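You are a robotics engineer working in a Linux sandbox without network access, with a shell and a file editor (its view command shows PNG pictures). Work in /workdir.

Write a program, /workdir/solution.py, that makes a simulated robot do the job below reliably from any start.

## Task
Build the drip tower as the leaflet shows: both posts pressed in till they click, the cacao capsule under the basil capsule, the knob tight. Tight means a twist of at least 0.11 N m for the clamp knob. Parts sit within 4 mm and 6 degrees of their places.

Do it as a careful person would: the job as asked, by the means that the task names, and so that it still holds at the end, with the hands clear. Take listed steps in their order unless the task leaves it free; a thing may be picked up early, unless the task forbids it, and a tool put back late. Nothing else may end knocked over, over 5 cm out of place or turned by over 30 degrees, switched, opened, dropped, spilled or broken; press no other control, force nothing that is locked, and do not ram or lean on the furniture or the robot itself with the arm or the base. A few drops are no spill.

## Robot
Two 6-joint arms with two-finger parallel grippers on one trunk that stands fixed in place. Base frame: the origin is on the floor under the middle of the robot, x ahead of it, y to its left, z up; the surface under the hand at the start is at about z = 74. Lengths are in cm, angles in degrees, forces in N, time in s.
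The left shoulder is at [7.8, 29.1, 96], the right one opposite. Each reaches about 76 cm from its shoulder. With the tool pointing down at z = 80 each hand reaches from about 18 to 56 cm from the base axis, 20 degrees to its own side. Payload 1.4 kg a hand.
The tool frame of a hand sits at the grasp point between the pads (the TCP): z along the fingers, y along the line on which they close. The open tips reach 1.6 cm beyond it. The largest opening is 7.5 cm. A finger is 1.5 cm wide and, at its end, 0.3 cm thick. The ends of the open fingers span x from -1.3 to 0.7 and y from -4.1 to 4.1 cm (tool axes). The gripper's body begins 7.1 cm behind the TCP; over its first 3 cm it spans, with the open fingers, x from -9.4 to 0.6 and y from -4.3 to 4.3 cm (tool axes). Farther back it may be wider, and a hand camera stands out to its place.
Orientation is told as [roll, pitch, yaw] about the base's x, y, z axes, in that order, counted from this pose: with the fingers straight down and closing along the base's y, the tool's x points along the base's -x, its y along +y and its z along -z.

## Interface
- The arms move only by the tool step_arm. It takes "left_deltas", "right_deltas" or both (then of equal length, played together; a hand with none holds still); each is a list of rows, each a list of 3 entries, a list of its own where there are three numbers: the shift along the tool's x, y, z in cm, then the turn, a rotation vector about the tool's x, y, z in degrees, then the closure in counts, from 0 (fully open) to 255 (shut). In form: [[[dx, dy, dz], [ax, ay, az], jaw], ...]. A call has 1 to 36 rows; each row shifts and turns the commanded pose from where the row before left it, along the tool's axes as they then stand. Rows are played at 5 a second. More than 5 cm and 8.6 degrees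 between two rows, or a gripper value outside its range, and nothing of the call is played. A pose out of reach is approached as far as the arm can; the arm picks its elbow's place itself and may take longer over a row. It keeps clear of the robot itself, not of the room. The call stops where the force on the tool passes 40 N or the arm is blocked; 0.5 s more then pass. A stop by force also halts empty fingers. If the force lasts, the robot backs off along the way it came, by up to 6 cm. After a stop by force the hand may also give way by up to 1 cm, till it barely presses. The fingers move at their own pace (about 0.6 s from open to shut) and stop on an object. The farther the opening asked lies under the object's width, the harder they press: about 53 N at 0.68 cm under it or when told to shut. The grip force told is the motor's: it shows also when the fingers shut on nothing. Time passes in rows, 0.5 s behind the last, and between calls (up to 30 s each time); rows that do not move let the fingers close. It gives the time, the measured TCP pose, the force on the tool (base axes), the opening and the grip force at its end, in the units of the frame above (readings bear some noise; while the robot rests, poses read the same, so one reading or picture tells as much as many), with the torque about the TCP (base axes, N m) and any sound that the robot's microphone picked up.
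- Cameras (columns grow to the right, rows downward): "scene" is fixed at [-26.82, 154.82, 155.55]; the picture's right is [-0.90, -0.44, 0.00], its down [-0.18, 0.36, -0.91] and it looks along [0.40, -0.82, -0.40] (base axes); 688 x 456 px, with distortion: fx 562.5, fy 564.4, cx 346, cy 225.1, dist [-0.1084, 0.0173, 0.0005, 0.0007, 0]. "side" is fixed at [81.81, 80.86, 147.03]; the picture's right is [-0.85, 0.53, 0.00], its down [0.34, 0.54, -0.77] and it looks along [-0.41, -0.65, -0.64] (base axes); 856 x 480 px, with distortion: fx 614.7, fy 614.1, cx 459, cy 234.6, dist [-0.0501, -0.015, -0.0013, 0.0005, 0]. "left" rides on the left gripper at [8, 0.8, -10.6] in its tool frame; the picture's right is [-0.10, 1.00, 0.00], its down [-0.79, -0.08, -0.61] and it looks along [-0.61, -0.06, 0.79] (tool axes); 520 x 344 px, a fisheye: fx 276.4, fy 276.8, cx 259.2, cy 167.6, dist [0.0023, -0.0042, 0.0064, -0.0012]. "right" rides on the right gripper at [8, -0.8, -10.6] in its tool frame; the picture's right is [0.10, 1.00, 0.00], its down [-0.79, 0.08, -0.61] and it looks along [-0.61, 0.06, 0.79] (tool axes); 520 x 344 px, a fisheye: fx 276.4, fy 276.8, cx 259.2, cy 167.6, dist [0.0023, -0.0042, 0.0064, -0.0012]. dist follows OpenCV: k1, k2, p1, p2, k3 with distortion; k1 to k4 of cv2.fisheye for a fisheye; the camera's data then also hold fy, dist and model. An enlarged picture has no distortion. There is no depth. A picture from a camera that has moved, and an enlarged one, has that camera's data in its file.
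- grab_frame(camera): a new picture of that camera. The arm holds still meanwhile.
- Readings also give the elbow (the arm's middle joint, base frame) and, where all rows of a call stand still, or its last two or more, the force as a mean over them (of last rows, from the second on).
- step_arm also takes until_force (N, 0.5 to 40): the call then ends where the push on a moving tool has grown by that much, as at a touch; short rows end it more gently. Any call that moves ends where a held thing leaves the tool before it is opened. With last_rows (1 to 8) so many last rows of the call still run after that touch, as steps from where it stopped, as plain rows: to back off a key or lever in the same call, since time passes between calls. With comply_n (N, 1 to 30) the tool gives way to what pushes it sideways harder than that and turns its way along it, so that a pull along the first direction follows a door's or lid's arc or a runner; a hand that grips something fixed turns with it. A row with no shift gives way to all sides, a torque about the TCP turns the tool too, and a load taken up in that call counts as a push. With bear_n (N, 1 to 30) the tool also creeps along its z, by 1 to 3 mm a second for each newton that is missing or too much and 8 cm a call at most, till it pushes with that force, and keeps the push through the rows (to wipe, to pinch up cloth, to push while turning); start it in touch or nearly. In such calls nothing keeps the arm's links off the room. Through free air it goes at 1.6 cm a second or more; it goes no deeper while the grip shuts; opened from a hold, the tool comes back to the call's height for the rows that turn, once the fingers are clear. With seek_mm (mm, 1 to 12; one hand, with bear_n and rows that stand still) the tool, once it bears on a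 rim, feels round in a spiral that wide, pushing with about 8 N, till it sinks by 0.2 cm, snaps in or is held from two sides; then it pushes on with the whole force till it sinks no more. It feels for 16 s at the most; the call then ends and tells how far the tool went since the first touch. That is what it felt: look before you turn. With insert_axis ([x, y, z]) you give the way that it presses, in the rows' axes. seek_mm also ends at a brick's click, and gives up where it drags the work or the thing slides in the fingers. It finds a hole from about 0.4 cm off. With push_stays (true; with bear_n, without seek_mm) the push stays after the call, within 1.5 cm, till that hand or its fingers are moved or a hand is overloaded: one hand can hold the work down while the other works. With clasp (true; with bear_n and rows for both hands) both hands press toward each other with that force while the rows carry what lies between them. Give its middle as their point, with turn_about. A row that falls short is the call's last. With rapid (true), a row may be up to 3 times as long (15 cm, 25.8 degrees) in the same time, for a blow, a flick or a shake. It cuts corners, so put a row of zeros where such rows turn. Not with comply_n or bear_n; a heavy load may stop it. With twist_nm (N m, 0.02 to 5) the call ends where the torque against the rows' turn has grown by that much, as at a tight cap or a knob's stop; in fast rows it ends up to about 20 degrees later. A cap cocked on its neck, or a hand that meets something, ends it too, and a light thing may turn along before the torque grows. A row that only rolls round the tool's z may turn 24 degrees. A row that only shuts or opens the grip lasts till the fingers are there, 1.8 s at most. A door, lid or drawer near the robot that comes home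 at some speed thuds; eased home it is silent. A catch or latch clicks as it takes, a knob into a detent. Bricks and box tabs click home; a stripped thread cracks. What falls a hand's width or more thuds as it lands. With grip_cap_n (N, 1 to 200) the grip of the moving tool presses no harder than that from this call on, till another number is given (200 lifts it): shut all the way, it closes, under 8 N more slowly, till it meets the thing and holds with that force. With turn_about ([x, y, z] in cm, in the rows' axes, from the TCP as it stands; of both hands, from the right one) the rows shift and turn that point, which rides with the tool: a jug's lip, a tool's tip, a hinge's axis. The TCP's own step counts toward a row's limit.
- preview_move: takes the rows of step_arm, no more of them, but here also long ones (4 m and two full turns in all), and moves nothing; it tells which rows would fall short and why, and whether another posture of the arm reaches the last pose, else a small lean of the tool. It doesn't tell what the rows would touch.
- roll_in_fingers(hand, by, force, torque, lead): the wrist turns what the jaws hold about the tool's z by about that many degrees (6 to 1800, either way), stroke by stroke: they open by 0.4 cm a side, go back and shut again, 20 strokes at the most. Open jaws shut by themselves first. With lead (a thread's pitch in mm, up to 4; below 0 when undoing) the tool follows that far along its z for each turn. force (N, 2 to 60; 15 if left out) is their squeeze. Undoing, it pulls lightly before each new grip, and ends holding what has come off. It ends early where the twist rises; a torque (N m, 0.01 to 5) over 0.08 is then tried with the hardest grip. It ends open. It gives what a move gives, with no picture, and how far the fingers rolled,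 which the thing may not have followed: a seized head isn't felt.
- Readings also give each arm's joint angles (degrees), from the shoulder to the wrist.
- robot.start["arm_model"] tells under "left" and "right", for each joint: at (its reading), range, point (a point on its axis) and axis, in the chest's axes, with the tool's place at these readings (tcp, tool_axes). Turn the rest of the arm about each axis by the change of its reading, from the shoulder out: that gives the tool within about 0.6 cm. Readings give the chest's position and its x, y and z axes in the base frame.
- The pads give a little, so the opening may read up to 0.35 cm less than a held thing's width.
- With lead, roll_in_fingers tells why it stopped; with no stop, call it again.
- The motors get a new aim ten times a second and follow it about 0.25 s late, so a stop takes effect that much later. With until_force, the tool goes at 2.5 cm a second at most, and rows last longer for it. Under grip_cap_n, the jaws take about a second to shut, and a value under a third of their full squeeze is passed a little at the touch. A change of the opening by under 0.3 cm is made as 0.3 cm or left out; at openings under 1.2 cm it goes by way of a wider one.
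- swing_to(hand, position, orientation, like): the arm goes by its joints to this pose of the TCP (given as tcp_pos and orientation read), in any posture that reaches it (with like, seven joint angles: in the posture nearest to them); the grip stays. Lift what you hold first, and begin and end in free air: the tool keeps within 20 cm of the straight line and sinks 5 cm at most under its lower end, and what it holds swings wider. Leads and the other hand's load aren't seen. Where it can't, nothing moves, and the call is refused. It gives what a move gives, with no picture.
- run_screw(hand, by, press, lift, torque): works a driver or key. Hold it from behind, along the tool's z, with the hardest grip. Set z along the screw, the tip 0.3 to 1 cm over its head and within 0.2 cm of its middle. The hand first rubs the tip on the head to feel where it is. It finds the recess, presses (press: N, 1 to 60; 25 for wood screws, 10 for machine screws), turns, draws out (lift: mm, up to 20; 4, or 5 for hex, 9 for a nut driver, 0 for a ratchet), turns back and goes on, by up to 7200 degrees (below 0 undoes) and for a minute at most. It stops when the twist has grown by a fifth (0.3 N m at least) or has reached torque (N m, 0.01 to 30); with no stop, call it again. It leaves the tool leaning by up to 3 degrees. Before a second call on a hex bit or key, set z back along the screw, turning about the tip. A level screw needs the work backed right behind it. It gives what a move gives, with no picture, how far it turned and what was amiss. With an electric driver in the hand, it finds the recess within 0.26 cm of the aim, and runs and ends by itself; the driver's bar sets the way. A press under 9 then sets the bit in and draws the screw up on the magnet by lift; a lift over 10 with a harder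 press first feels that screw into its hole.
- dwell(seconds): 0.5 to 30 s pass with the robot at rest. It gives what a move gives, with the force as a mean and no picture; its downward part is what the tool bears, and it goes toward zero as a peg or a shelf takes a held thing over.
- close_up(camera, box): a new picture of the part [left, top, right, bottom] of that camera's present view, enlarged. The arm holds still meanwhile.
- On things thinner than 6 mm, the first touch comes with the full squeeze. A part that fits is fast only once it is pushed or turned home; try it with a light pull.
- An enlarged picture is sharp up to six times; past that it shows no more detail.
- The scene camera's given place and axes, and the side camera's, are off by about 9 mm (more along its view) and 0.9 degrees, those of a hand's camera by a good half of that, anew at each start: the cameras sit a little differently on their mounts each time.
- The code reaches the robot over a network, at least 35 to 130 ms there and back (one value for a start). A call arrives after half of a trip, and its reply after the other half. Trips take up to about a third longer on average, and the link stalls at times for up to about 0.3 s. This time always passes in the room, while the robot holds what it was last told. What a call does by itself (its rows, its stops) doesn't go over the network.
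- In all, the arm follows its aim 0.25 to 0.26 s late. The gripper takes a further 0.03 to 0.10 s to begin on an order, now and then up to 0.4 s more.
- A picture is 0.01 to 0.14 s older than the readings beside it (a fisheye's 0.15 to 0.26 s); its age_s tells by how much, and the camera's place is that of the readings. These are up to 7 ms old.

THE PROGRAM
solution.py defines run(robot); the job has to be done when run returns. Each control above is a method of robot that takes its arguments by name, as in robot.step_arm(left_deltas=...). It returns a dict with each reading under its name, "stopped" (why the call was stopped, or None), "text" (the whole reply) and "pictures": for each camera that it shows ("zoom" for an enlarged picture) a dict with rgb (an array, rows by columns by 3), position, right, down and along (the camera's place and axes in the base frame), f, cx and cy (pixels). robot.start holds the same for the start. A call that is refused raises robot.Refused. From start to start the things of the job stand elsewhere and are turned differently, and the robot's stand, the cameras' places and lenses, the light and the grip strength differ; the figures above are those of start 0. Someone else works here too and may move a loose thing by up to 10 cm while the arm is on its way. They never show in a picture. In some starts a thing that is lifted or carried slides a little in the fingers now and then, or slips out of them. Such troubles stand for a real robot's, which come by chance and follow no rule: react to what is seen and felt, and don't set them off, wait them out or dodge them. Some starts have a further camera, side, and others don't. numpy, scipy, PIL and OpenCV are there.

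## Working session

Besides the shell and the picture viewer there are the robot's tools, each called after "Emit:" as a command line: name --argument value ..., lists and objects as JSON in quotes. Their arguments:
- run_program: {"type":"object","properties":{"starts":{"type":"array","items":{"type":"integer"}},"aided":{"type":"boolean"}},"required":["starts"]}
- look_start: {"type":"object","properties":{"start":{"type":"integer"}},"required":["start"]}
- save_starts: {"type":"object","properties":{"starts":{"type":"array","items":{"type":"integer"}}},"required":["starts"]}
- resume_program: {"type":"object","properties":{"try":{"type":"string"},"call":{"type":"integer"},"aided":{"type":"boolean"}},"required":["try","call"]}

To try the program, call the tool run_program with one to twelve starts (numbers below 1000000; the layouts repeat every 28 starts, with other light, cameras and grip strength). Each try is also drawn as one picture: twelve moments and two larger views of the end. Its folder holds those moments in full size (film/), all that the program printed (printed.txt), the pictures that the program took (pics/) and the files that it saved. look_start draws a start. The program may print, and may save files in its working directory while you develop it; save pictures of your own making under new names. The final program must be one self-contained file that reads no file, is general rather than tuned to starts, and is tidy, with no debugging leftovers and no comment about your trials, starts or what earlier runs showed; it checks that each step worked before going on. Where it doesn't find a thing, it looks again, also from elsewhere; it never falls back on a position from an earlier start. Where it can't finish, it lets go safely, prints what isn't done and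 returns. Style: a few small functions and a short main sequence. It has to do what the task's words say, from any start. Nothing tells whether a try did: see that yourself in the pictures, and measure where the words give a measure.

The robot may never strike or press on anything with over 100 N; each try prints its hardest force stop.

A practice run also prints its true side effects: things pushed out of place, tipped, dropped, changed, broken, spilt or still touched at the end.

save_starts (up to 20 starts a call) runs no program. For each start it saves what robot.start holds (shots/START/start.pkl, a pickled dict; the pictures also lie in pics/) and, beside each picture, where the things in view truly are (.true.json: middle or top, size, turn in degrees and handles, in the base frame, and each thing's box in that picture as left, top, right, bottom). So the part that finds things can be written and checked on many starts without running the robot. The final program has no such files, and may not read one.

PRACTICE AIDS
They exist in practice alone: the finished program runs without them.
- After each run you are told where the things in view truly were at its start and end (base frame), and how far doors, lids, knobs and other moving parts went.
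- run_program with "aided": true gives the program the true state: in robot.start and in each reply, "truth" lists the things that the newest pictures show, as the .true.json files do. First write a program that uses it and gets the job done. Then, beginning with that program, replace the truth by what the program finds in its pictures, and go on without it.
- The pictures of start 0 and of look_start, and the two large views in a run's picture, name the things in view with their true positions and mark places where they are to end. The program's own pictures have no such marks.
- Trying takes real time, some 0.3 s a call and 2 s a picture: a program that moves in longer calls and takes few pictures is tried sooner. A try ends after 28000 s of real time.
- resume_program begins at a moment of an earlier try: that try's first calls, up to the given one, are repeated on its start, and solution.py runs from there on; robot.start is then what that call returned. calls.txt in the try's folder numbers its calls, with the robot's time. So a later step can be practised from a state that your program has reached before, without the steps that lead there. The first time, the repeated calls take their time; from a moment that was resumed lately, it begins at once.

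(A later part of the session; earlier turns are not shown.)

View /workdir/tmp/a.png

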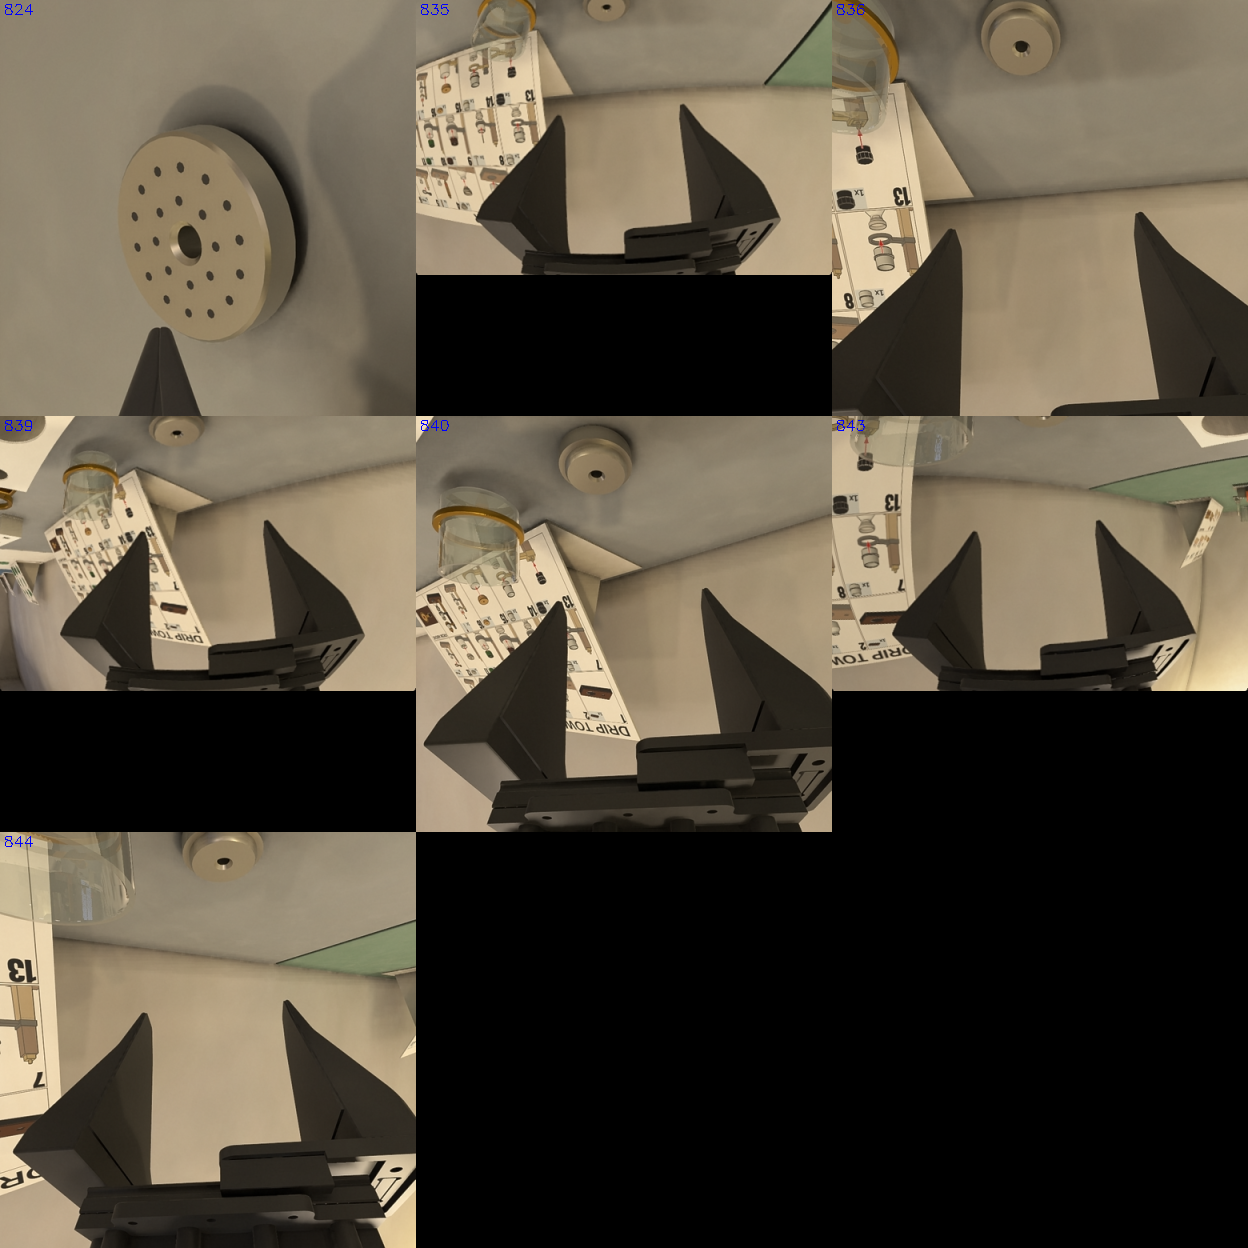

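```bash
cd /workdir; wc -l src/*.py; cat src/a_math.py src/b_shapes.py src/c_parts.py
```

```text
   151 src/a_math.py
   169 src/b_shapes.py
    76 src/c_parts.py
   163 src/d_world.py
   191 src/e_vision.py
   152 src/f_scene.py
   212 src/g_arm.py
   274 src/h_find.py
   106 src/i_look.py
   126 src/j_grasp.py
   133 src/k_handle.py
   119 src/l_base.py
    79 src/l_pull.py
   185 src/m_build.py
    85 src/z_main.py
  2221 total
"""Builds the drip tower with both arms, guided by the two hand cameras.

One Kalman filter holds the pose of every part and the errors of both arms; it is fed by fitting the parts'
edges to pictures. Lengths are in cm, angles in degrees, forces in N. Poses are 4x4 matrices.
"""
import itertools
import re
from collections import namedtuple
from contextlib import contextmanager, suppress
from functools import cached_property, lru_cache

import cv2
import numpy as np
from scipy.sparse.csgraph import dijkstra
from scipy.spatial import ConvexHull
from scipy.spatial.transform import Rotation

inv, norm = np.linalg.inv, np.linalg.norm
X, Y, Z = range(3)
TABLE = 74.0
DEG = np.pi / 180


class Trouble(Exception):
    """A step did not work."""


# ---------------------------------------------------------------- poses

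def shift(x=0.0, y=0.0, z=0.0):
    T = np.zeros(np.broadcast(x, y, z).shape + (4, 4)) + np.eye(4)
    T[..., X, 3], T[..., Y, 3], T[..., Z, 3] = x, y, z
    return T


def turn(axis, degrees):
    a, i, j = np.radians(degrees), (axis + 1) % 3, (axis + 2) % 3
    T = np.zeros(np.shape(a) + (4, 4)) + np.eye(4)
    T[..., i, i] = T[..., j, j] = np.cos(a)
    T[..., j, i], T[..., i, j] = np.sin(a), -np.sin(a)
    return T


def pose(R, p):
    T = shift(*p)
    T[:3, :3] = R
    return T


def twist(d):
    """The pose made of the shift d[:3] and the rotation vector d[3:] (radians)."""
    return pose(Rotation.from_rotvec(d[3:]).as_matrix(), d[:3])


def between(A, B):
    """The twist that takes pose A to pose B, in A's axes."""
    D = inv(A) @ B
    return np.concatenate([D[..., :3, 3], Rotation.from_matrix(D[..., :3, :3]).as_rotvec()], -1)


def apply(T, points):
    return points @ np.swapaxes(T[..., :3, :3], -1, -2) + (T[:3, 3] if T.ndim == 2 else T[..., None, :3, 3])


def adjoint(T):
    """Maps a twist in T's axes to one in the base frame."""
    R = T[:3, :3]
    return np.block([[R, np.cross(T[:3, 3], R.T).T], [np.zeros((3, 3)), R]])


def heading(T):
    return np.degrees(np.arctan2(T[..., Y, X], T[..., X, X]))


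def lean(T):
    return np.degrees(np.arccos(np.clip(T[..., Z, Z], -1, 1)))


def wrap(degrees, period=360):
    return (degrees + period / 2) % period - period / 2


def spread(sideways, up, tilt, yaw):
    """Standard deviations of a pose, from cm and degrees."""
    return np.array([sideways, sideways, up, tilt * DEG, tilt * DEG, yaw * DEG])


def pointing(azimuth, tilt):
    """A tool that points down, leaning forward by tilt toward azimuth."""
    return turn(Z, azimuth) @ turn(Y, 180 - np.asarray(tilt, float))


# ---------------------------------------------------------------- kinematics of one arm (side: left 1, right -1)

LOWER = np.array([-148, -88, 18, -88, 2, -118.])
UPPER = np.array([173, 118, 175, 88, 178, 118.])
JOINT_AXES = (Z, Y, Y, Y, X, Z)
UPPER_ARM, FOREARM, WRIST_LINK, ELBOW_BEND = 26.4, 25.225, 7.4, 13.77
WRIST_TO_TOOL = shift(4.4, 0, 16.63)


def shoulder(side):
    return shift(6, 30 * side, 96)


def senses(side):
    return np.array([-side, 1, 1, 1, -side, -side])


def links(side, q):
    """The frames behind the six joints and the tool's frame, seen from the shoulder."""
    angles = (q - [0, 0, ELBOW_BEND, -ELBOW_BEND, 90, 0]) * senses(side)
    steps = shift(), shift(2), shift(z=UPPER_ARM), shift(z=FOREARM), shift(z=WRIST_LINK), shift()
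    frames = [np.eye(4)]
    for j, (step, axis) in enumerate(zip(steps, JOINT_AXES)):
        frames.append(frames[-1] @ step @ turn(axis, angles[..., j]))
    return np.stack(frames[1:] + [frames[-1] @ WRIST_TO_TOOL], -3)


def joint_lines(side, frames):
    """A point on each joint's axis, and the axis."""
    axes = np.stack([frames[..., j, :3, axis] for j, axis in enumerate(JOINT_AXES)], -2)
    return frames[..., :6, :3, 3], axes * senses(side)[:, None]


def solve_joints(side, T):
    """The joint angles for the tool pose T seen from the shoulder; nan where it is out of reach."""
    x, y, z = np.moveaxis((T @ inv(WRIST_TO_TOOL))[..., :3, 3], -1, 0)
    swing = np.arctan2(y, x)
    M = turn(Z, -np.degrees(swing)) @ T
    pitch = np.arctan2(M[..., X, Z], M[..., Z, Z]) % (2 * np.pi)
    r, z = np.hypot(x, y) - 2 - WRIST_LINK * np.sin(pitch), z - WRIST_LINK * np.cos(pitch)
    k = (r * r + z * z - UPPER_ARM ** 2 - FOREARM ** 2) / (2 * UPPER_ARM * FOREARM)
    elbow = np.arccos(np.where(np.abs(k) <= 1, k, np.nan))
    lift = np.arctan2(r, z) - np.arctan2(FOREARM * np.sin(elbow), UPPER_ARM + FOREARM * np.cos(elbow))
    angles = np.stack([swing, lift, elbow, pitch - lift - elbow, -np.arcsin(np.clip(M[..., Y, Z], -1, 1)),
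                       np.arctan2(M[..., Y, X], M[..., Y, Y])], -1)
    return np.degrees(angles) * senses(side) + [0, 0, ELBOW_BEND, -ELBOW_BEND, 90, 0]


def joint_room(q):
    """How far the joints are from their limits, negative where q can't be reached; 1 cm of reach counts as 8 degrees."""
    reserve = (UPPER_ARM + FOREARM) * (1 - np.cos((q[..., 2] - ELBOW_BEND) * DEG / 2))
    return np.nan_to_num(np.minimum(np.minimum(q - LOWER, UPPER - q).min(-1), 8 * reserve), nan=-99)


def gravity_levers(side, q):
    """The lever of the hand's weight about each joint, in units of 30 cm."""
    frames = links(side, q)
    points, axes = joint_lines(side, frames)
    return -np.cross(axes, (frames[..., 5, :, :] @ shift(z=7))[..., None, :3, 3] - points)[..., Z] / 30


# ---------------------------------------------------------------- shapes

def corners(width, depth, z, x=0.0):
    return np.array([[x + i * width / 2, j * depth / 2, z] for i, j in ((1, 1), (-1, 1), (-1, -1), (1, -1))])


def ring(radius, z, x=0.0, count=20):
    a = np.arange(count) * 2 * np.pi / count
    return np.c_[x + radius * np.cos(a), radius * np.sin(a), np.full(count, z)]


class Solid:
    """The convex hull of some cross-sections, perhaps with an upright bore at x."""

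    def __init__(self, sections, bore=0.0, x=0.0):
        self.sections, self.vertices, self.bore, self.x = np.array(sections), np.vstack(sections), bore, x
        planes = ConvexHull(self.vertices).equations
        self.planes = planes[np.unique(planes.round(3), axis=0, return_index=True)[1]]
        self.middle = (self.vertices.min(0) + self.vertices.max(0)) / 2
        self.radius = norm(self.vertices - self.middle, axis=1).max()

    def distance(self, points):
        outside = (points @ self.planes[:, :3].T + self.planes[:, 3]).max(1)
        return np.maximum(outside, self.bore - np.hypot(points[:, X] - self.x, points[:, Y])) if self.bore else outside

    def hides(self, points, eye, grow):
        """Which lines of sight from the points to the eye pass through the solid, grown by a margin."""
        rays, hidden = eye - points, np.zeros(len(points), bool)
        nearest = np.clip(((self.middle - points) * rays).sum(1) / (rays * rays).sum(1), 0, 1)
        close = norm(points + nearest[:, None] * rays - self.middle, axis=1) < self.radius + abs(grow)
        if close.any():
            points, rays = points[close], rays[close]
            slope = rays @ self.planes[:, :3].T + 1e-12
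            t = (grow - self.planes[:, 3] - points @ self.planes[:, :3].T) / slope
            ends = np.where(slope < 0, t, 0).max(1).clip(0), np.where(slope > 0, t, 1).min(1).clip(None, 1)
            off_axis = np.max([norm((points + t[:, None] * rays)[:, :2] - [self.x, 0], axis=1) for t in ends], 0)
            hidden[close] = (ends[0] < ends[1]) & (off_axis > (self.bore - grow if self.bore else -1))
        return hidden


class Shape:
    """A thing's sharp edges (points with directions), round walls and solids, in its own frame.

    symmetry tells in how many turns about its z it looks the same; 24 stands for a round thing.
    faint scales the contrast that is asked of its edges; they look sharp at up to detail pixels per cm.
    """

    def __init__(self, symmetry=24, faint=1.0, detail=55):
        self.points, self.directions, self.faces = np.zeros((0, 3)), np.zeros((0, 3)), np.zeros((0, 2, 3))
        self.walls, self.solids, self.symmetry, self.faint, self.detail = [], [], symmetry, faint, detail

    def edge(self, points, directions, faces=0):
        """An edge that is given the normals of its two faces shows only where it is part of the silhouette."""
        self.points = np.vstack([self.points, points])
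        self.directions = np.vstack([self.directions, np.broadcast_to(directions, points.shape)])
        self.faces = np.vstack([self.faces, np.broadcast_to(faces, (len(points), 2, 3))])
        return self

    def line(self, a, b, count=8):
        a, b = np.array(a, float), np.array(b, float)
        return self.edge(a + np.outer(np.linspace(.12, .88, count), b - a), (b - a) / norm(b - a))

    def circle(self, radius, z, x=0.0, slopes=()):
        count = 4 * int(3 + 2.3 * radius)
        faces = np.stack([ring(np.sin(a), -np.cos(a), 0, count) for a in slopes], 1) if len(slopes) else 0
        return self.edge(ring(radius, z, x, count), np.cross([0, 0, 1], ring(1, 0, 0, count)), faces)

    def rectangle(self, width, depth, z, x=0.0, count=8):
        c = corners(width, depth, z, x)
        for i in range(4):
            self.line(c[i], c[i - 1], count)
        return self

    def solid(self, *sections, **options):
        self.solids.append(Solid(sections, **options))
        return self

    def block(self, width, depth, low, high, x=0.0, count=8, ends=(1, 1), uprights=None, bore=0.0, at=0.0):
        foot, top = corners(width, depth, low, x), corners(width, depth, high, x)
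        for a, b in zip(foot, top):
            self.line(a, b, uprights or max(3, count // 2))
        for z in np.compress(ends, (low, high)):
            self.rectangle(width, depth, z, x, count)
        return self.solid(foot, top, bore=bore, x=at)

    def lathe(self, *profile, sharp=(), joined=(), x=0.0, bore=0.0, pitch=.4):
        """A round convex body; profile lists its rims (radius, z) upward. Sharp ones show as lines, joined ones never."""
        slopes = np.r_[0, np.arctan2(*np.diff(profile, axis=0).T[::-1]), np.pi]
        for i, (radius, z) in enumerate(profile):
            if i not in joined:
                self.circle(radius, z, x, () if i in sharp else slopes[i:i + 2])
        self.walls += [(x, a, b, round((b[1] - a[1]) / pitch)) for a, b in zip(profile, profile[1:]) if b[1] - a[1] > pitch]
        return self.solid(*[ring(radius, z, x) for radius, z in profile], x=x, bore=bore)

    def outline(self, eye):
        """The edges and the walls' silhouettes as seen from the eye."""
        shows = np.einsum('nij,nj->ni', self.faces, eye - self.points).prod(1) <= 0
        view = Shape().edge(self.points[shows], self.directions[shows])
        for x, (r0, z0), (r1, z1), count in self.walls:
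            k = (r0 + (r1 - r0) * (eye[Z] - z0) / (z1 - z0)) / np.hypot(eye[X] - x, eye[Y])
            for side in (1, -1) if abs(k) < 1 else ():
                a = np.arctan2(eye[Y], eye[X] - x) + side * np.arccos(k)
                view.line(*[(x + r * np.cos(a), r * np.sin(a), z) for r, z in ((r0, z0), (r1, z1))], count)
        return view.points, view.directions

    @cached_property
    def skin(self):
        """Points spread over the solids, for clearance checks."""
        layers = []
        for solid in self.solids:
            sections = solid.sections[:, ::1 + solid.sections.shape[1] // 20]
            for foot, top in zip(sections, sections[1:]):
                layers += list(np.linspace(foot, top, 2 + int(norm(top[0] - foot[0]) / 2)))
        return np.unique(np.vstack(layers), axis=0)

    @cached_property
    def bounds(self):
        """The middle of a ball that holds the shape, and its radius."""
        middle = (self.skin.min(0) + self.skin.max(0)) / 2
        return middle, norm(self.skin - middle, axis=1).max()


# ---------------------------------------------------------------- the gripper, in the tool's frame

FINGER_OUTLINE = np.array([[-5, .21, -3.67], [-.73, -.01, 1.29], [.67, -.01, 1.47], [.72, .27, 1.46],
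                           [.66, .78, -1.17], [.66, 2.38, -4.97]])
FINGER_SECTIONS = (1.5, -.65, .28), (-1.2, -2.9, .8), (-3.7, -5.4, 1.9), (-5, -9.4, 2.4), (-6.4, -9.4, 2.1)
PAD = shift(.05, 0, 1.1)


def camera_mount(side):
    """The hand camera's pose in the tool's frame, as drawn."""
    axes = [[-.0975 * side, -.787, -.6093], [.9952, -.077 * side, -.06 * side], [0, -.6122, .7907]]
    return pose(Rotation.from_matrix(axes).as_matrix(), (7.95, .775 * side, -10.585))


def finger_sections(width, side):
    """Cross-sections of one finger from tip to root (height, back edge and thickness in FINGER_SECTIONS)."""
    return np.array([[[x, side * (width / 2 + y), z] for x in (.7, back) for y in (0, thick)]
                     for z, back, thick in FINGER_SECTIONS])


@lru_cache(256)
def gripper_shape(width):
    shape = Shape()
    for side in (1, -1):
        outline = (FINGER_OUTLINE + [0, width / 2, 0]) * [1, side, 1]
        for a, b, count in zip(outline, outline[1:], (12, 4, 2, 7, 10)):
            shape.line(a, b, count)
        sections = finger_sections(width, side)
        shape.solid(*sections[:2]).solid(*sections[1::2]).solid(*sections[3:])
    shape.solid(corners(10.2, 9.4, -5.9, -4.4), corners(10.2, 9.4, -9, -4.4))
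    return shape.solid(ring(3.2, -9, -4.4), ring(4.5, -26, -4.4))


def gripper_balls(width):
    """Balls (middle and radius) that stand for the hand in clearance checks."""
    points = []
    for side in (1, -1):
        sections = finger_sections(width, side)
        points += [np.linspace(a, b, n, endpoint=False) for a, b, n in zip(sections, sections[1:], (4, 2, 1, 1))]
        points += [(sections[1:, :2] + sections[1:, 2:]) / 2]
    points = np.vstack([p.reshape(-1, 3) for p in points])
    body = [(x, y, -7.6, 2.1) for x in (-.9, -4.4, -7.9) for y in (-3, 0, 3)]
    wrist = [(-4.4, 0, -11.5, 3.6), (-4.4, 0, -16.6, 4.4), (-9, 0, -16.6, 4)]
    camera = [(.5, 0, -12.3, 1.4), (3, 0, -12.3, 1.4), (5.5, 0, -12.3, 1.6), (8.3, 0, -11.8, 2.5)]
    return np.vstack([np.c_[points, np.zeros(len(points))], body, wrist, camera])


# ---------------------------------------------------------------- the parts; z counts from a part's foot

BASE, FLASK, FUNNEL, GLASS, FILTER = 'tower base', 'small flask', 'drip funnel', 'infusion glass', 'stem filter'
CACAO, BASIL, SPREADER, KNOB = 'cacao capsule', 'basil capsule', 'drip spreader', 'clamp knob'
LONG_POST, SHORT_POST, SMALL_ARM, LARGE_ARM = 'long post', 'short post', 'small ring arm', 'large ring arm'
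RESERVOIR, LID, NEEDLE = 'rum reservoir', 'reservoir lid', 'valve needle'
FUNNEL_RACK, POST_RACK = 'funnel rack', 'post rack'
CAPSULES = CACAO, BASIL

RECESS_X, SOCKET_X, ARM_REACH = 3.5, -5, 8.5


def ring_arm(outer, inner):
    """The origin lies under the middle of the collar, and x points to the ring."""
    shape = Shape(1, detail=33).block(3.2, 3.2, 0, 1.59, count=5, bore=1.1).rectangle(1.96, 1.96, 1.55, count=4)
    shape.lathe((outer, 0), (outer, .98), sharp=(0, 1), x=ARM_REACH, bore=inner)
    shape.circle(inner, 0, ARM_REACH).circle(inner + .03, .93, ARM_REACH)
    for y, z in itertools.product((-.9, .9), (0, .98)):
        shape.line((1.6, y, z), (ARM_REACH - outer, y, z))
    return shape.solid(corners(3.6, 1.8, 0, 3.3), corners(3.6, 1.8, .98, 3.3))


def beaker(radius, height, level):
    """A glass with a nozzle underneath, and a flange from that level up."""
    shape = Shape(faint=.5).lathe((.2, 0), (.5, .65), (.5, .9), joined=[2])
    shape.lathe((radius - .28, .9), (radius, 1.18), (radius, height), sharp=[2], bore=radius - .3)
    shape.lathe((radius + .39, level), (radius + .39, level + .48), bore=radius)
    return shape.circle(radius + .02, level).circle(radius + .02, level + .48)


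def cover(radius, plug, hole):
    shape = Shape(faint=.7, detail=33).lathe((plug - .17, 0), (plug, .25), (plug, .6), joined=[2])
    return shape.lathe((radius, .6), (radius, 1.5), (radius - .1, 1.6), sharp=[1]).circle(hole, 1.6)


def post(peg, foot, shoulder_at, top):
    shape = Shape(4).block(2.8, 2.8, foot, shoulder_at, count=5, uprights=12)
    return shape.block(1.9, 1.9, shoulder_at, top, count=4).block(peg, peg, 0, foot, count=3, ends=(1, 0))


def capsule():
    return Shape(faint=.7).lathe((2.04, 0), (2.18, .14), (2.18, 2.17), sharp=[2]).circle(.39, 2.17)


SHAPES = {
    BASE: Shape(1).block(20, 11.6, 0, 3, count=20, uprights=4, ends=(0, 1), bore=3.1, at=RECESS_X)
                  .rectangle(20, 11.6, 2.4, count=20).circle(3, 2.87, RECESS_X).circle(3.13, 3, RECESS_X)
                  .rectangle(1.44, 1.44, 2.98, SOCKET_X, 4),
    FLASK: Shape(faint=.4).lathe((2.72, 0), (2.89, .19), (2.89, 3.62), (1.6, 5.4), joined=[3])
                          .lathe((1.6, 5.4), (1.6, 6.5), sharp=[1], joined=[0]).circle(1.33, 6.5),
    FUNNEL: Shape(faint=.7).lathe((1.05, 0), (1.2, .28), (1.2, .9), joined=[2]).lathe((1.79, .9), (1.79, 1.2), joined=[1])
                           .lathe((1.79, 1.2), (2.5, 2.1), (2.5, 3.1), sharp=[2], joined=[0]),
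    GLASS: beaker(2.6, 6.9, 3.4),
    RESERVOIR: beaker(2.9, 7.4, 3.2),
    FILTER: Shape().lathe((2.04, 0), (2.2, .16), (2.2, .36), (2.06, .5))
                   .lathe((.295, .5), (.295, 6.95), (.13, 7.25), joined=(0, 1)),
    CACAO: capsule(),
    BASIL: capsule(),
    SPREADER: cover(2.64, 2.25, .55),
    LID: cover(2.9, 2.55, .35),
    KNOB: Shape(detail=33).lathe((1.39, 0), (1.39, 1.3), joined=[1])
                          .lathe((1.45, 1.3), (1.56, 1.4), (1.56, 2.45), (1.43, 2.59), sharp=[3], joined=(0, 1)),
    NEEDLE: Shape().lathe((.06, 0), (.24, .6), (.24, 6.4), joined=(1, 2))
                   .lathe((.78, 6.4), (.875, 6.5), (.875, 7.9), (.78, 8)),
    LONG_POST: post(1.39, 2.06, 13.57, 15.19).rectangle(1.22, 1.22, 15.17, count=4),
    SHORT_POST: post(1.11, 1.99, 10.35, 11.77).lathe((.35, 11.77), (.35, 13.07), joined=[0]),
    SMALL_ARM: ring_arm(3.48, 2.73),
    LARGE_ARM: ring_arm(3.79, 3.03),
    FUNNEL_RACK: Shape(1).block(26.04, 8.4, 0, 4.45, -10.02, 16, ends=(0, 1), uprights=5)
                        .circle(2.73, 4.45, -9.02).circle(3.02, 4.45, -18.81),
    POST_RACK: Shape(1).block(19, 5.58, 0, 4.47, count=16, ends=(0, 1), uprights=5),
}
RACKED = {FUNNEL_RACK: {FUNNEL: shift(z=3.6)},
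          POST_RACK: {LONG_POST: shift(-6.5, 0, 2.45), SHORT_POST: shift(z=2.45), NEEDLE: shift(6.55, 0, .5)}}
```

```bash
cd /workdir; cat src/d_world.py src/e_vision.py
```

```text
# ---------------------------------------------------------------- the estimate of arms and things

class Belief:
    """A Kalman filter over six-vectors: small errors of poses, and joint offsets."""

    def __init__(self):
        self.guesses, self.cov = [], np.zeros((0, 0))

    def add(self, guess, sigma):
        guess.at = slice(len(self.cov), len(self.cov) + 6)
        self.guesses.append(guess)
        self.cov = np.pad(self.cov, (0, 6))
        self.loosen(guess, sigma)
        return guess

    def loosen(self, guess, sigma):
        self.cov[guess.at, guess.at] += np.diag(np.square(sigma))

    def shake(self, things, T, sigma):
        """The things may have moved together, by sigma in level axes at the origin of T."""
        J = np.zeros((len(self.cov), 6))
        for thing in things:
            J[thing.at] = adjoint(inv(thing.pose) @ shift(*T[:3, 3])) * sigma
        self.cov += J @ J.T

    def renew(self, guess, J):
        """From now on the error of guess is J times the errors held so far."""
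        rows = J @ self.cov
        self.cov[guess.at], self.cov[:, guess.at] = rows, rows.T
        self.cov[guess.at, guess.at] = rows @ J.T

    def slopes(self, *terms):
        """The 6 x n matrix that holds each (guess, 6 x 6 block) of terms in that guess's columns."""
        J = np.zeros((6, len(self.cov)))
        for guess, block in terms:
            J[:, guess.at] += block
        return J

    @contextmanager
    def trial(self):
        """Whatever is taken to be so within the block is forgotten after it."""
        cov, states = self.cov.copy(), [dict(vars(guess)) for guess in self.guesses]
        try:
            yield
        finally:
            self.cov = cov
            for guess, state in zip(self.guesses, states):
                vars(guess).update(state)

    def update(self, residual, noise):
        """residual() gives the measured less the expected twist, and its slopes. Surprises count for less."""
        total = np.zeros(len(self.cov))
        error, J = residual()
        noise = noise * max(1, error @ np.linalg.solve(J @ self.cov @ J.T + noise, error) / 15) ** 2
        for _ in range(4):
            error, J = residual()
            gain = self.cov @ J.T @ inv(J @ self.cov @ J.T + noise)
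            step = gain @ (error + J @ total) - total
            total += step
            for guess in self.guesses:
                guess.nudge(step[guess.at])
            if norm(J @ step) < .02:
                break
        self.cov -= gain @ (J @ self.cov)
        self.cov = (self.cov + self.cov.T) / 2


class Offsets:
    def __init__(self, value):
        self.value = np.array(value, float)

    def nudge(self, step):
        self.value = self.value + step


class Frame:
    def __init__(self, T):
        self.T = T

    def nudge(self, step):
        self.T = self.T @ twist(step)


class ArmModel:
    """Where an arm's tool and camera truly are, given its joint readings q."""
    WOBBLE = spread(.06, .06, .1, .15)

    def __init__(self, belief, side):
        self.belief, self.side, self.q, self.width = belief, side, np.zeros(6), 7.5
        self.root = belief.add(Frame(shoulder(side)), spread(1.2, 1.0, .9, .9))
        self.zero = belief.add(Offsets(np.zeros(6)), [1.2, 1.2, 1.2, 3, 3, 3])
        self.sag = belief.add(Offsets([0, .37, 0, .5, 1.25, 0]), [0, .15, .15, .25, .3, 0])
        self.wobble = belief.add(Frame(np.eye(4)), self.WOBBLE)
        self.mount = belief.add(Frame(camera_mount(side)), spread(.4, .6, .45, .45))

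    def set_joints(self, q):
        """The part of the error that follows no rule fades as the posture changes."""
        keep = np.exp(-np.abs(q - self.q).max() / 12)
        self.q, self.wobble.T = q, twist(keep * between(np.eye(4), self.wobble.T))
        self.belief.renew(self.wobble, self.belief.slopes((self.wobble, keep * np.eye(6))))
        self.belief.loosen(self.wobble, self.WOBBLE * np.sqrt(1 - keep ** 2))

    def frames(self, q):
        true = q + self.zero.value + self.sag.value * gravity_levers(self.side, q)
        return self.root.T @ links(self.side, true)

    def tool_at(self, q):
        return self.frames(q)[..., 6, :, :] @ self.wobble.T

    def joints_for(self, T):
        q = solve_joints(self.side, inv(self.root.T) @ T @ inv(self.wobble.T)) - self.zero.value
        return q - self.sag.value * gravity_levers(self.side, q)

    @property
    def pose(self):
        return self.tool_at(self.q)

    @property
    def camera(self):
        return self.pose @ self.mount.T

    def slopes(self):
        points, axes = joint_lines(self.side, self.frames(self.q))
        joints = np.c_[np.cross(points, axes), axes].T * DEG
        return self.belief.slopes((self.root, adjoint(self.root.T)), (self.zero, joints),
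                                  (self.sag, joints * gravity_levers(self.side, self.q)),
                                  (self.wobble, adjoint(self.pose)))

    def camera_slopes(self):
        return self.slopes() + self.belief.slopes((self.mount, adjoint(self.camera)))


class Thing(Frame):
    """A part or a rack. Its pose T counts from the hand that holds it, else from the robot's base."""

    def __init__(self, belief, name, shape):
        super().__init__(np.eye(4))
        self.belief, self.name, self.shape, self.holder, self.known = belief, name, shape, None, False
        self.origin = None  # where it was taken from
        belief.add(self, np.zeros(6))

    @property
    def pose(self):
        return self.holder.pose @ self.T if self.holder else self.T

    @property
    def middle(self):
        return apply(self.pose, self.shape.bounds[0])

    def slopes(self):
        return self.belief.slopes((self, adjoint(self.pose))) + (self.holder.slopes() if self.holder else 0)

    def put(self, T, sigma, like=None, holder=None):
        """Take the thing to be at T, as far off as the thing or arm named by like, and by sigma more."""
        J = (like.slopes() if like else self.belief.slopes()) - (holder.slopes() if holder else 0)
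        self.belief.renew(self, adjoint(inv(T)) @ J)
        self.T, self.holder, self.known = inv(holder.pose) @ T if holder else T, holder, True
        self.shake(sigma)

    def shake(self, sigma):
        self.belief.shake([self], shift(*self.middle), sigma)


# ---------------------------------------------------------------- fitting edges to pictures

class Picture:
    def __init__(self, rgb, focal, centre, fisheye=None):
        self.rgb, self.focal, self.centre, self.fisheye = rgb, np.array(focal), np.array(centre), fisheye
        self.size = np.array(rgb.shape[1::-1])

    def pixels(self, points):
        """Where points in the camera's frame show."""
        flat, depth = points[..., :2], points[..., 2:]
        if self.fisheye is None:
            return flat / np.maximum(depth, 1e-3) * self.focal + self.centre
        radius = norm(flat, axis=-1, keepdims=True) + 1e-9
        angle = np.arctan2(radius, depth)
        return flat / radius * angle * np.polyval([*self.fisheye[3::-1], 1], angle ** 2) * self.focal + self.centre

    def shows(self, pixels, border=3):
        return ((pixels > border) & (pixels < self.size - 1 - border)).all(-1)

    def mask(self, solids, T):
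        """An image that is 0 on and near the border and the solids at pose T, and 1 elsewhere."""
        mask = np.ones(self.size[::-1], np.uint8)
        for solid in solids:
            points = apply(T, solid.vertices)
            if points[:, Z].min() > 0:
                cv2.fillConvexPoly(mask, cv2.convexHull(self.pixels(points).clip(-3000, 3000).astype(np.int32)), 0)
        return cv2.erode(mask, np.ones((9, 9), np.uint8), borderValue=0)

    @cached_property
    def half(self):
        return Picture(cv2.pyrDown(self.rgb), self.focal / 2, self.centre / 2, self.fisheye)

    @cached_property
    def smooth(self):
        return cv2.GaussianBlur(self.rgb.astype(np.float32), (0, 0), .7)

    @cached_property
    def field(self):
        return edge_field(cv2.GaussianBlur(self.smooth, (0, 0), .8))

    def sample(self, pixels):
        pixels = pixels.astype(np.float32)
        return cv2.remap(self.smooth, pixels[..., X], pixels[..., Y], cv2.INTER_LINEAR, borderMode=cv2.BORDER_REPLICATE)

    def crossings(self, pixels, normals, reach, faint):
        """How far along each normal the clearest edges within reach lie, and how clear they are (0 to 1)."""
        steps = np.arange(-reach - 2, reach + 3)
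        across, along = pixels[:, None] + steps[:, None] * normals[:, None], normals[:, None, ::-1] * [1, -1]
        before, middle, after = (self.sample(across + k * along) for k in (-2, 0, 2))
        profile = (before + middle + after) / 3
        slope = norm(profile[:, 2:] - profile[:, :-2], axis=2) / 2
        left, here, right = slope[:, :-2], slope[:, 1:-1], slope[:, 2:]
        contrast = here / (faint * (1.6 + .03 * profile[:, 2:-2].mean(2)) + .25 * norm(after - before, axis=2)[:, 2:-2])
        peak = (here > left) & (here >= right) & (contrast > .5) & self.shows(across[:, 2:-2])
        places = steps[2:-2] + peak * .5 * (left - right) / np.minimum(left - 2 * here + right, -1e-6)
        clear = peak * contrast ** 2 / (1 + contrast ** 2)
        best = np.argsort(-clear, axis=1)[:, :2 + reach // 3]
        return np.take_along_axis(places, best, 1), np.take_along_axis(clear, best, 1)

    def best_shift(self, pixels, normals, reach):
        """The shift of a whole outline, up to reach pixels, at which it meets the most edges."""
        field, size, score = np.pad(self.field, ((reach, reach), (reach, reach), (0, 0))), 2 * reach + 1, 0
        for (x, y), direction in zip(np.round(pixels).astype(int), doubled(normals)):
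            score = score + field[y:y + size, x:x + size] @ direction
        steps = np.arange(-reach, reach + 1)
        score = score * (1 - .15 * (steps ** 2 + steps[:, None] ** 2) / reach ** 2)
        return steps[list(np.unravel_index(score.argmax(), score.shape))][::-1]


def edge_field(image, floor=1.5):
    """Per pixel, the edge's normal with its angle doubled, and a length near 1 where the edge is clear."""
    gx, gy = cv2.Sobel(image, -1, 1, 0, scale=1 / 8), cv2.Sobel(image, -1, 0, 1, scale=1 / 8)
    xx, xy, yy = (np.einsum('ijk,ijk->ij', a, b) for a, b in ((gx, gx), (gx, gy), (gy, gy)))
    return np.dstack([xx - yy, 2 * xy]) / (xx + yy + (floor + .03 * image[..., 1]) ** 2)[..., None]


def doubled(normals):
    return np.c_[normals[:, X] ** 2 - normals[:, Y] ** 2, 2 * normals[:, X] * normals[:, Y]].astype(np.float32)


def project(picture, T, points, directions):
    """Pixels and normals of a shape's edge points at pose T, and how they move along the normal as T twists."""
    moved = picture.pixels(apply(T, points + 1e-3 * np.r_[np.zeros((1, 3)), np.eye(3)][:, None]))
    slopes = np.moveaxis(moved[1:] - moved[0], 0, 1) * 1e3
    tangents = np.einsum('ni,nij->nj', directions, slopes)
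    normals = tangents[:, ::-1] * [-1, 1] / (norm(tangents, axis=1, keepdims=True) + 1e-9)
    push = np.einsum('nij,nj->ni', slopes, normals)
    return moved[0], normals, np.c_[push, np.cross(points, push)]


def hidden(points, eye, screens):
    """Which points the screens, each a shape with its pose and a margin, hide from the eye."""
    out = np.zeros(len(points), bool)
    for shape, T, grow in screens:
        back = inv(T)
        local, local_eye = apply(back, points), apply(back, eye)
        for solid in shape.solids:
            out |= solid.hides(local, local_eye, grow)
    return out


def visible_edges(picture, shape, T, screens):
    """The edge points of a shape that show in the picture. All poses count from the camera."""
    eye = inv(T)[:3, 3]
    points, directions = shape.outline(eye)
    sight = (points - eye) / norm(points - eye, axis=1, keepdims=True)
    keep = picture.shows(picture.pixels(apply(T, points))) & (np.abs((sight * directions).sum(1)) < .97)
    points, directions = points[keep], directions[keep]
    keep = ~hidden(apply(T, points), np.zeros(3), screens)
    return points[keep], directions[keep]


class Fit:
    """The pose T, from the camera, at which a shape's edges best meet those of a picture.

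    It starts from a guess with covariance prior. score (0 to 1) tells how well they meet, and count on how many
    points; info is what the picture alone tells about the pose.
    """
    STARTS = np.random.default_rng(0).normal(size=(64, 6)) * np.linspace(0, 1.6, 64)[:, None]

    def __init__(self, picture, shape, guess, prior, screens, self_hiding=True):
        self.T, self.score, self.count, self.info = guess, 0.0, 0, np.zeros((6, 6))
        self.guess, self.stiffness, self.faint = guess, inv(prior + 1e-10 * np.eye(6)), shape.faint
        while picture.focal[0] > shape.detail * norm(apply(guess, shape.bounds[0])) > 50:
            picture = picture.half
        for stage in range(2):
            own = [(shape, self.T, -.03)] * self_hiding
            self.edges = visible_edges(picture, shape, self.T, screens + own)
            self.count = len(self.edges[0])
            if self.count < 10:
                self.score = 0.0
                return
            if stage:
                self.refine(picture, 3, 64)
                self.refine(picture, 0, 1)
            else:
                self.search(picture, prior)

    def search(self, picture, prior):
        """Finds the shape roughly, in a picture as coarse as the doubt calls for."""
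        pixels, _, J = project(picture, self.T, *self.edges)
        doubt = np.sqrt(np.percentile(((J @ prior) * J).sum(1), 90))
        while doubt > 5 and np.ptp(pixels, axis=0).max() > 70:
            picture, pixels, doubt = picture.half, pixels / 2, doubt / 2
        if doubt > 2:
            pixels, normals, J = project(picture, self.T, *self.edges)
            inside = picture.shows(pixels, 0)
            offsets = normals @ picture.best_shift(pixels[inside], normals[inside], int(min(3 * doubt + 2, 60)))
            self.T = self.T @ twist(np.linalg.solve(J.T @ J + self.stiffness, J.T @ offsets))
            self.refine(picture, 3, 32)

    def refine(self, picture, scatter, starts):
        """Lets the edges settle from several starts, scattered by up to so many pixels, and keeps the best end."""
        pixels, normals, J = project(picture, self.T, *self.edges)
        places, clear = picture.crossings(pixels, normals, 4 + 3 * scatter, self.faint)
        gone = between(self.guess, self.T)
        moves = self.STARTS[:starts] @ np.linalg.cholesky(inv(self.stiffness + J.T @ J / len(J) / (scatter ** 2 + .01))).T
        for sigma in (2, 2, 1.5, 1.2, 1, 1, 1)[3 * (starts == 1):]:
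            shifts = moves @ J.T
            gaps = places - shifts[..., None]
            weights = clear * np.exp(-.5 * (gaps / sigma) ** 2)
            total = weights.sum(2)
            sure, offsets = total / (total + .15), (weights * gaps).sum(2) / (total + 1e-9)
            info = .5 * (J.T * sure[:, None]) @ J
            pull = .55 * (sure * offsets) @ J - (gone + moves) @ self.stiffness
            moves = moves + np.linalg.solve(info + self.stiffness, pull[..., None])[..., 0]
        scores = (sure * np.exp(-.25 * offsets ** 2)).mean(1) / .85
        best = np.argmax(scores - .004 * (((gone + moves) @ self.stiffness) * (gone + moves)).sum(1))
        self.T, self.score, self.info = self.T @ twist(moves[best]), scores[best], info[best]

    def noise(self):
        """The covariance of the measured pose, allowing for small errors in the shape's measures."""
        points = self.edges[0]
        middle = points.mean(0)
        size, sight = norm(points - middle, axis=1).mean(), middle - inv(self.T)[:3, 3]
        floor = np.diag(np.r_[[.012] * 3, [.012 / size] * 3] ** 2)
        floor[:3, :3] += np.outer(sight, sight) * (.015 / size) ** 2
        lever = adjoint(shift(*middle))
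        return inv(self.info + np.diag([1e-3] * 3 + [1e-1] * 3)) + lever @ floor @ lever.T

    def remainder(self):
        """The twist by which the guess has held the fit back."""
        pull = self.stiffness @ between(self.guess, self.T)
        return np.linalg.solve(self.info + np.diag([1e-3] * 3 + [1e-1] * 3), pull)


def as_picture(data):
    fisheye = data['dist'] if data.get('model') == 'fisheye' else None
    return Picture(np.asarray(data['rgb']), (data['f'], data.get('fy', data['f'])), (data['cx'], data['cy']), fisheye)
```

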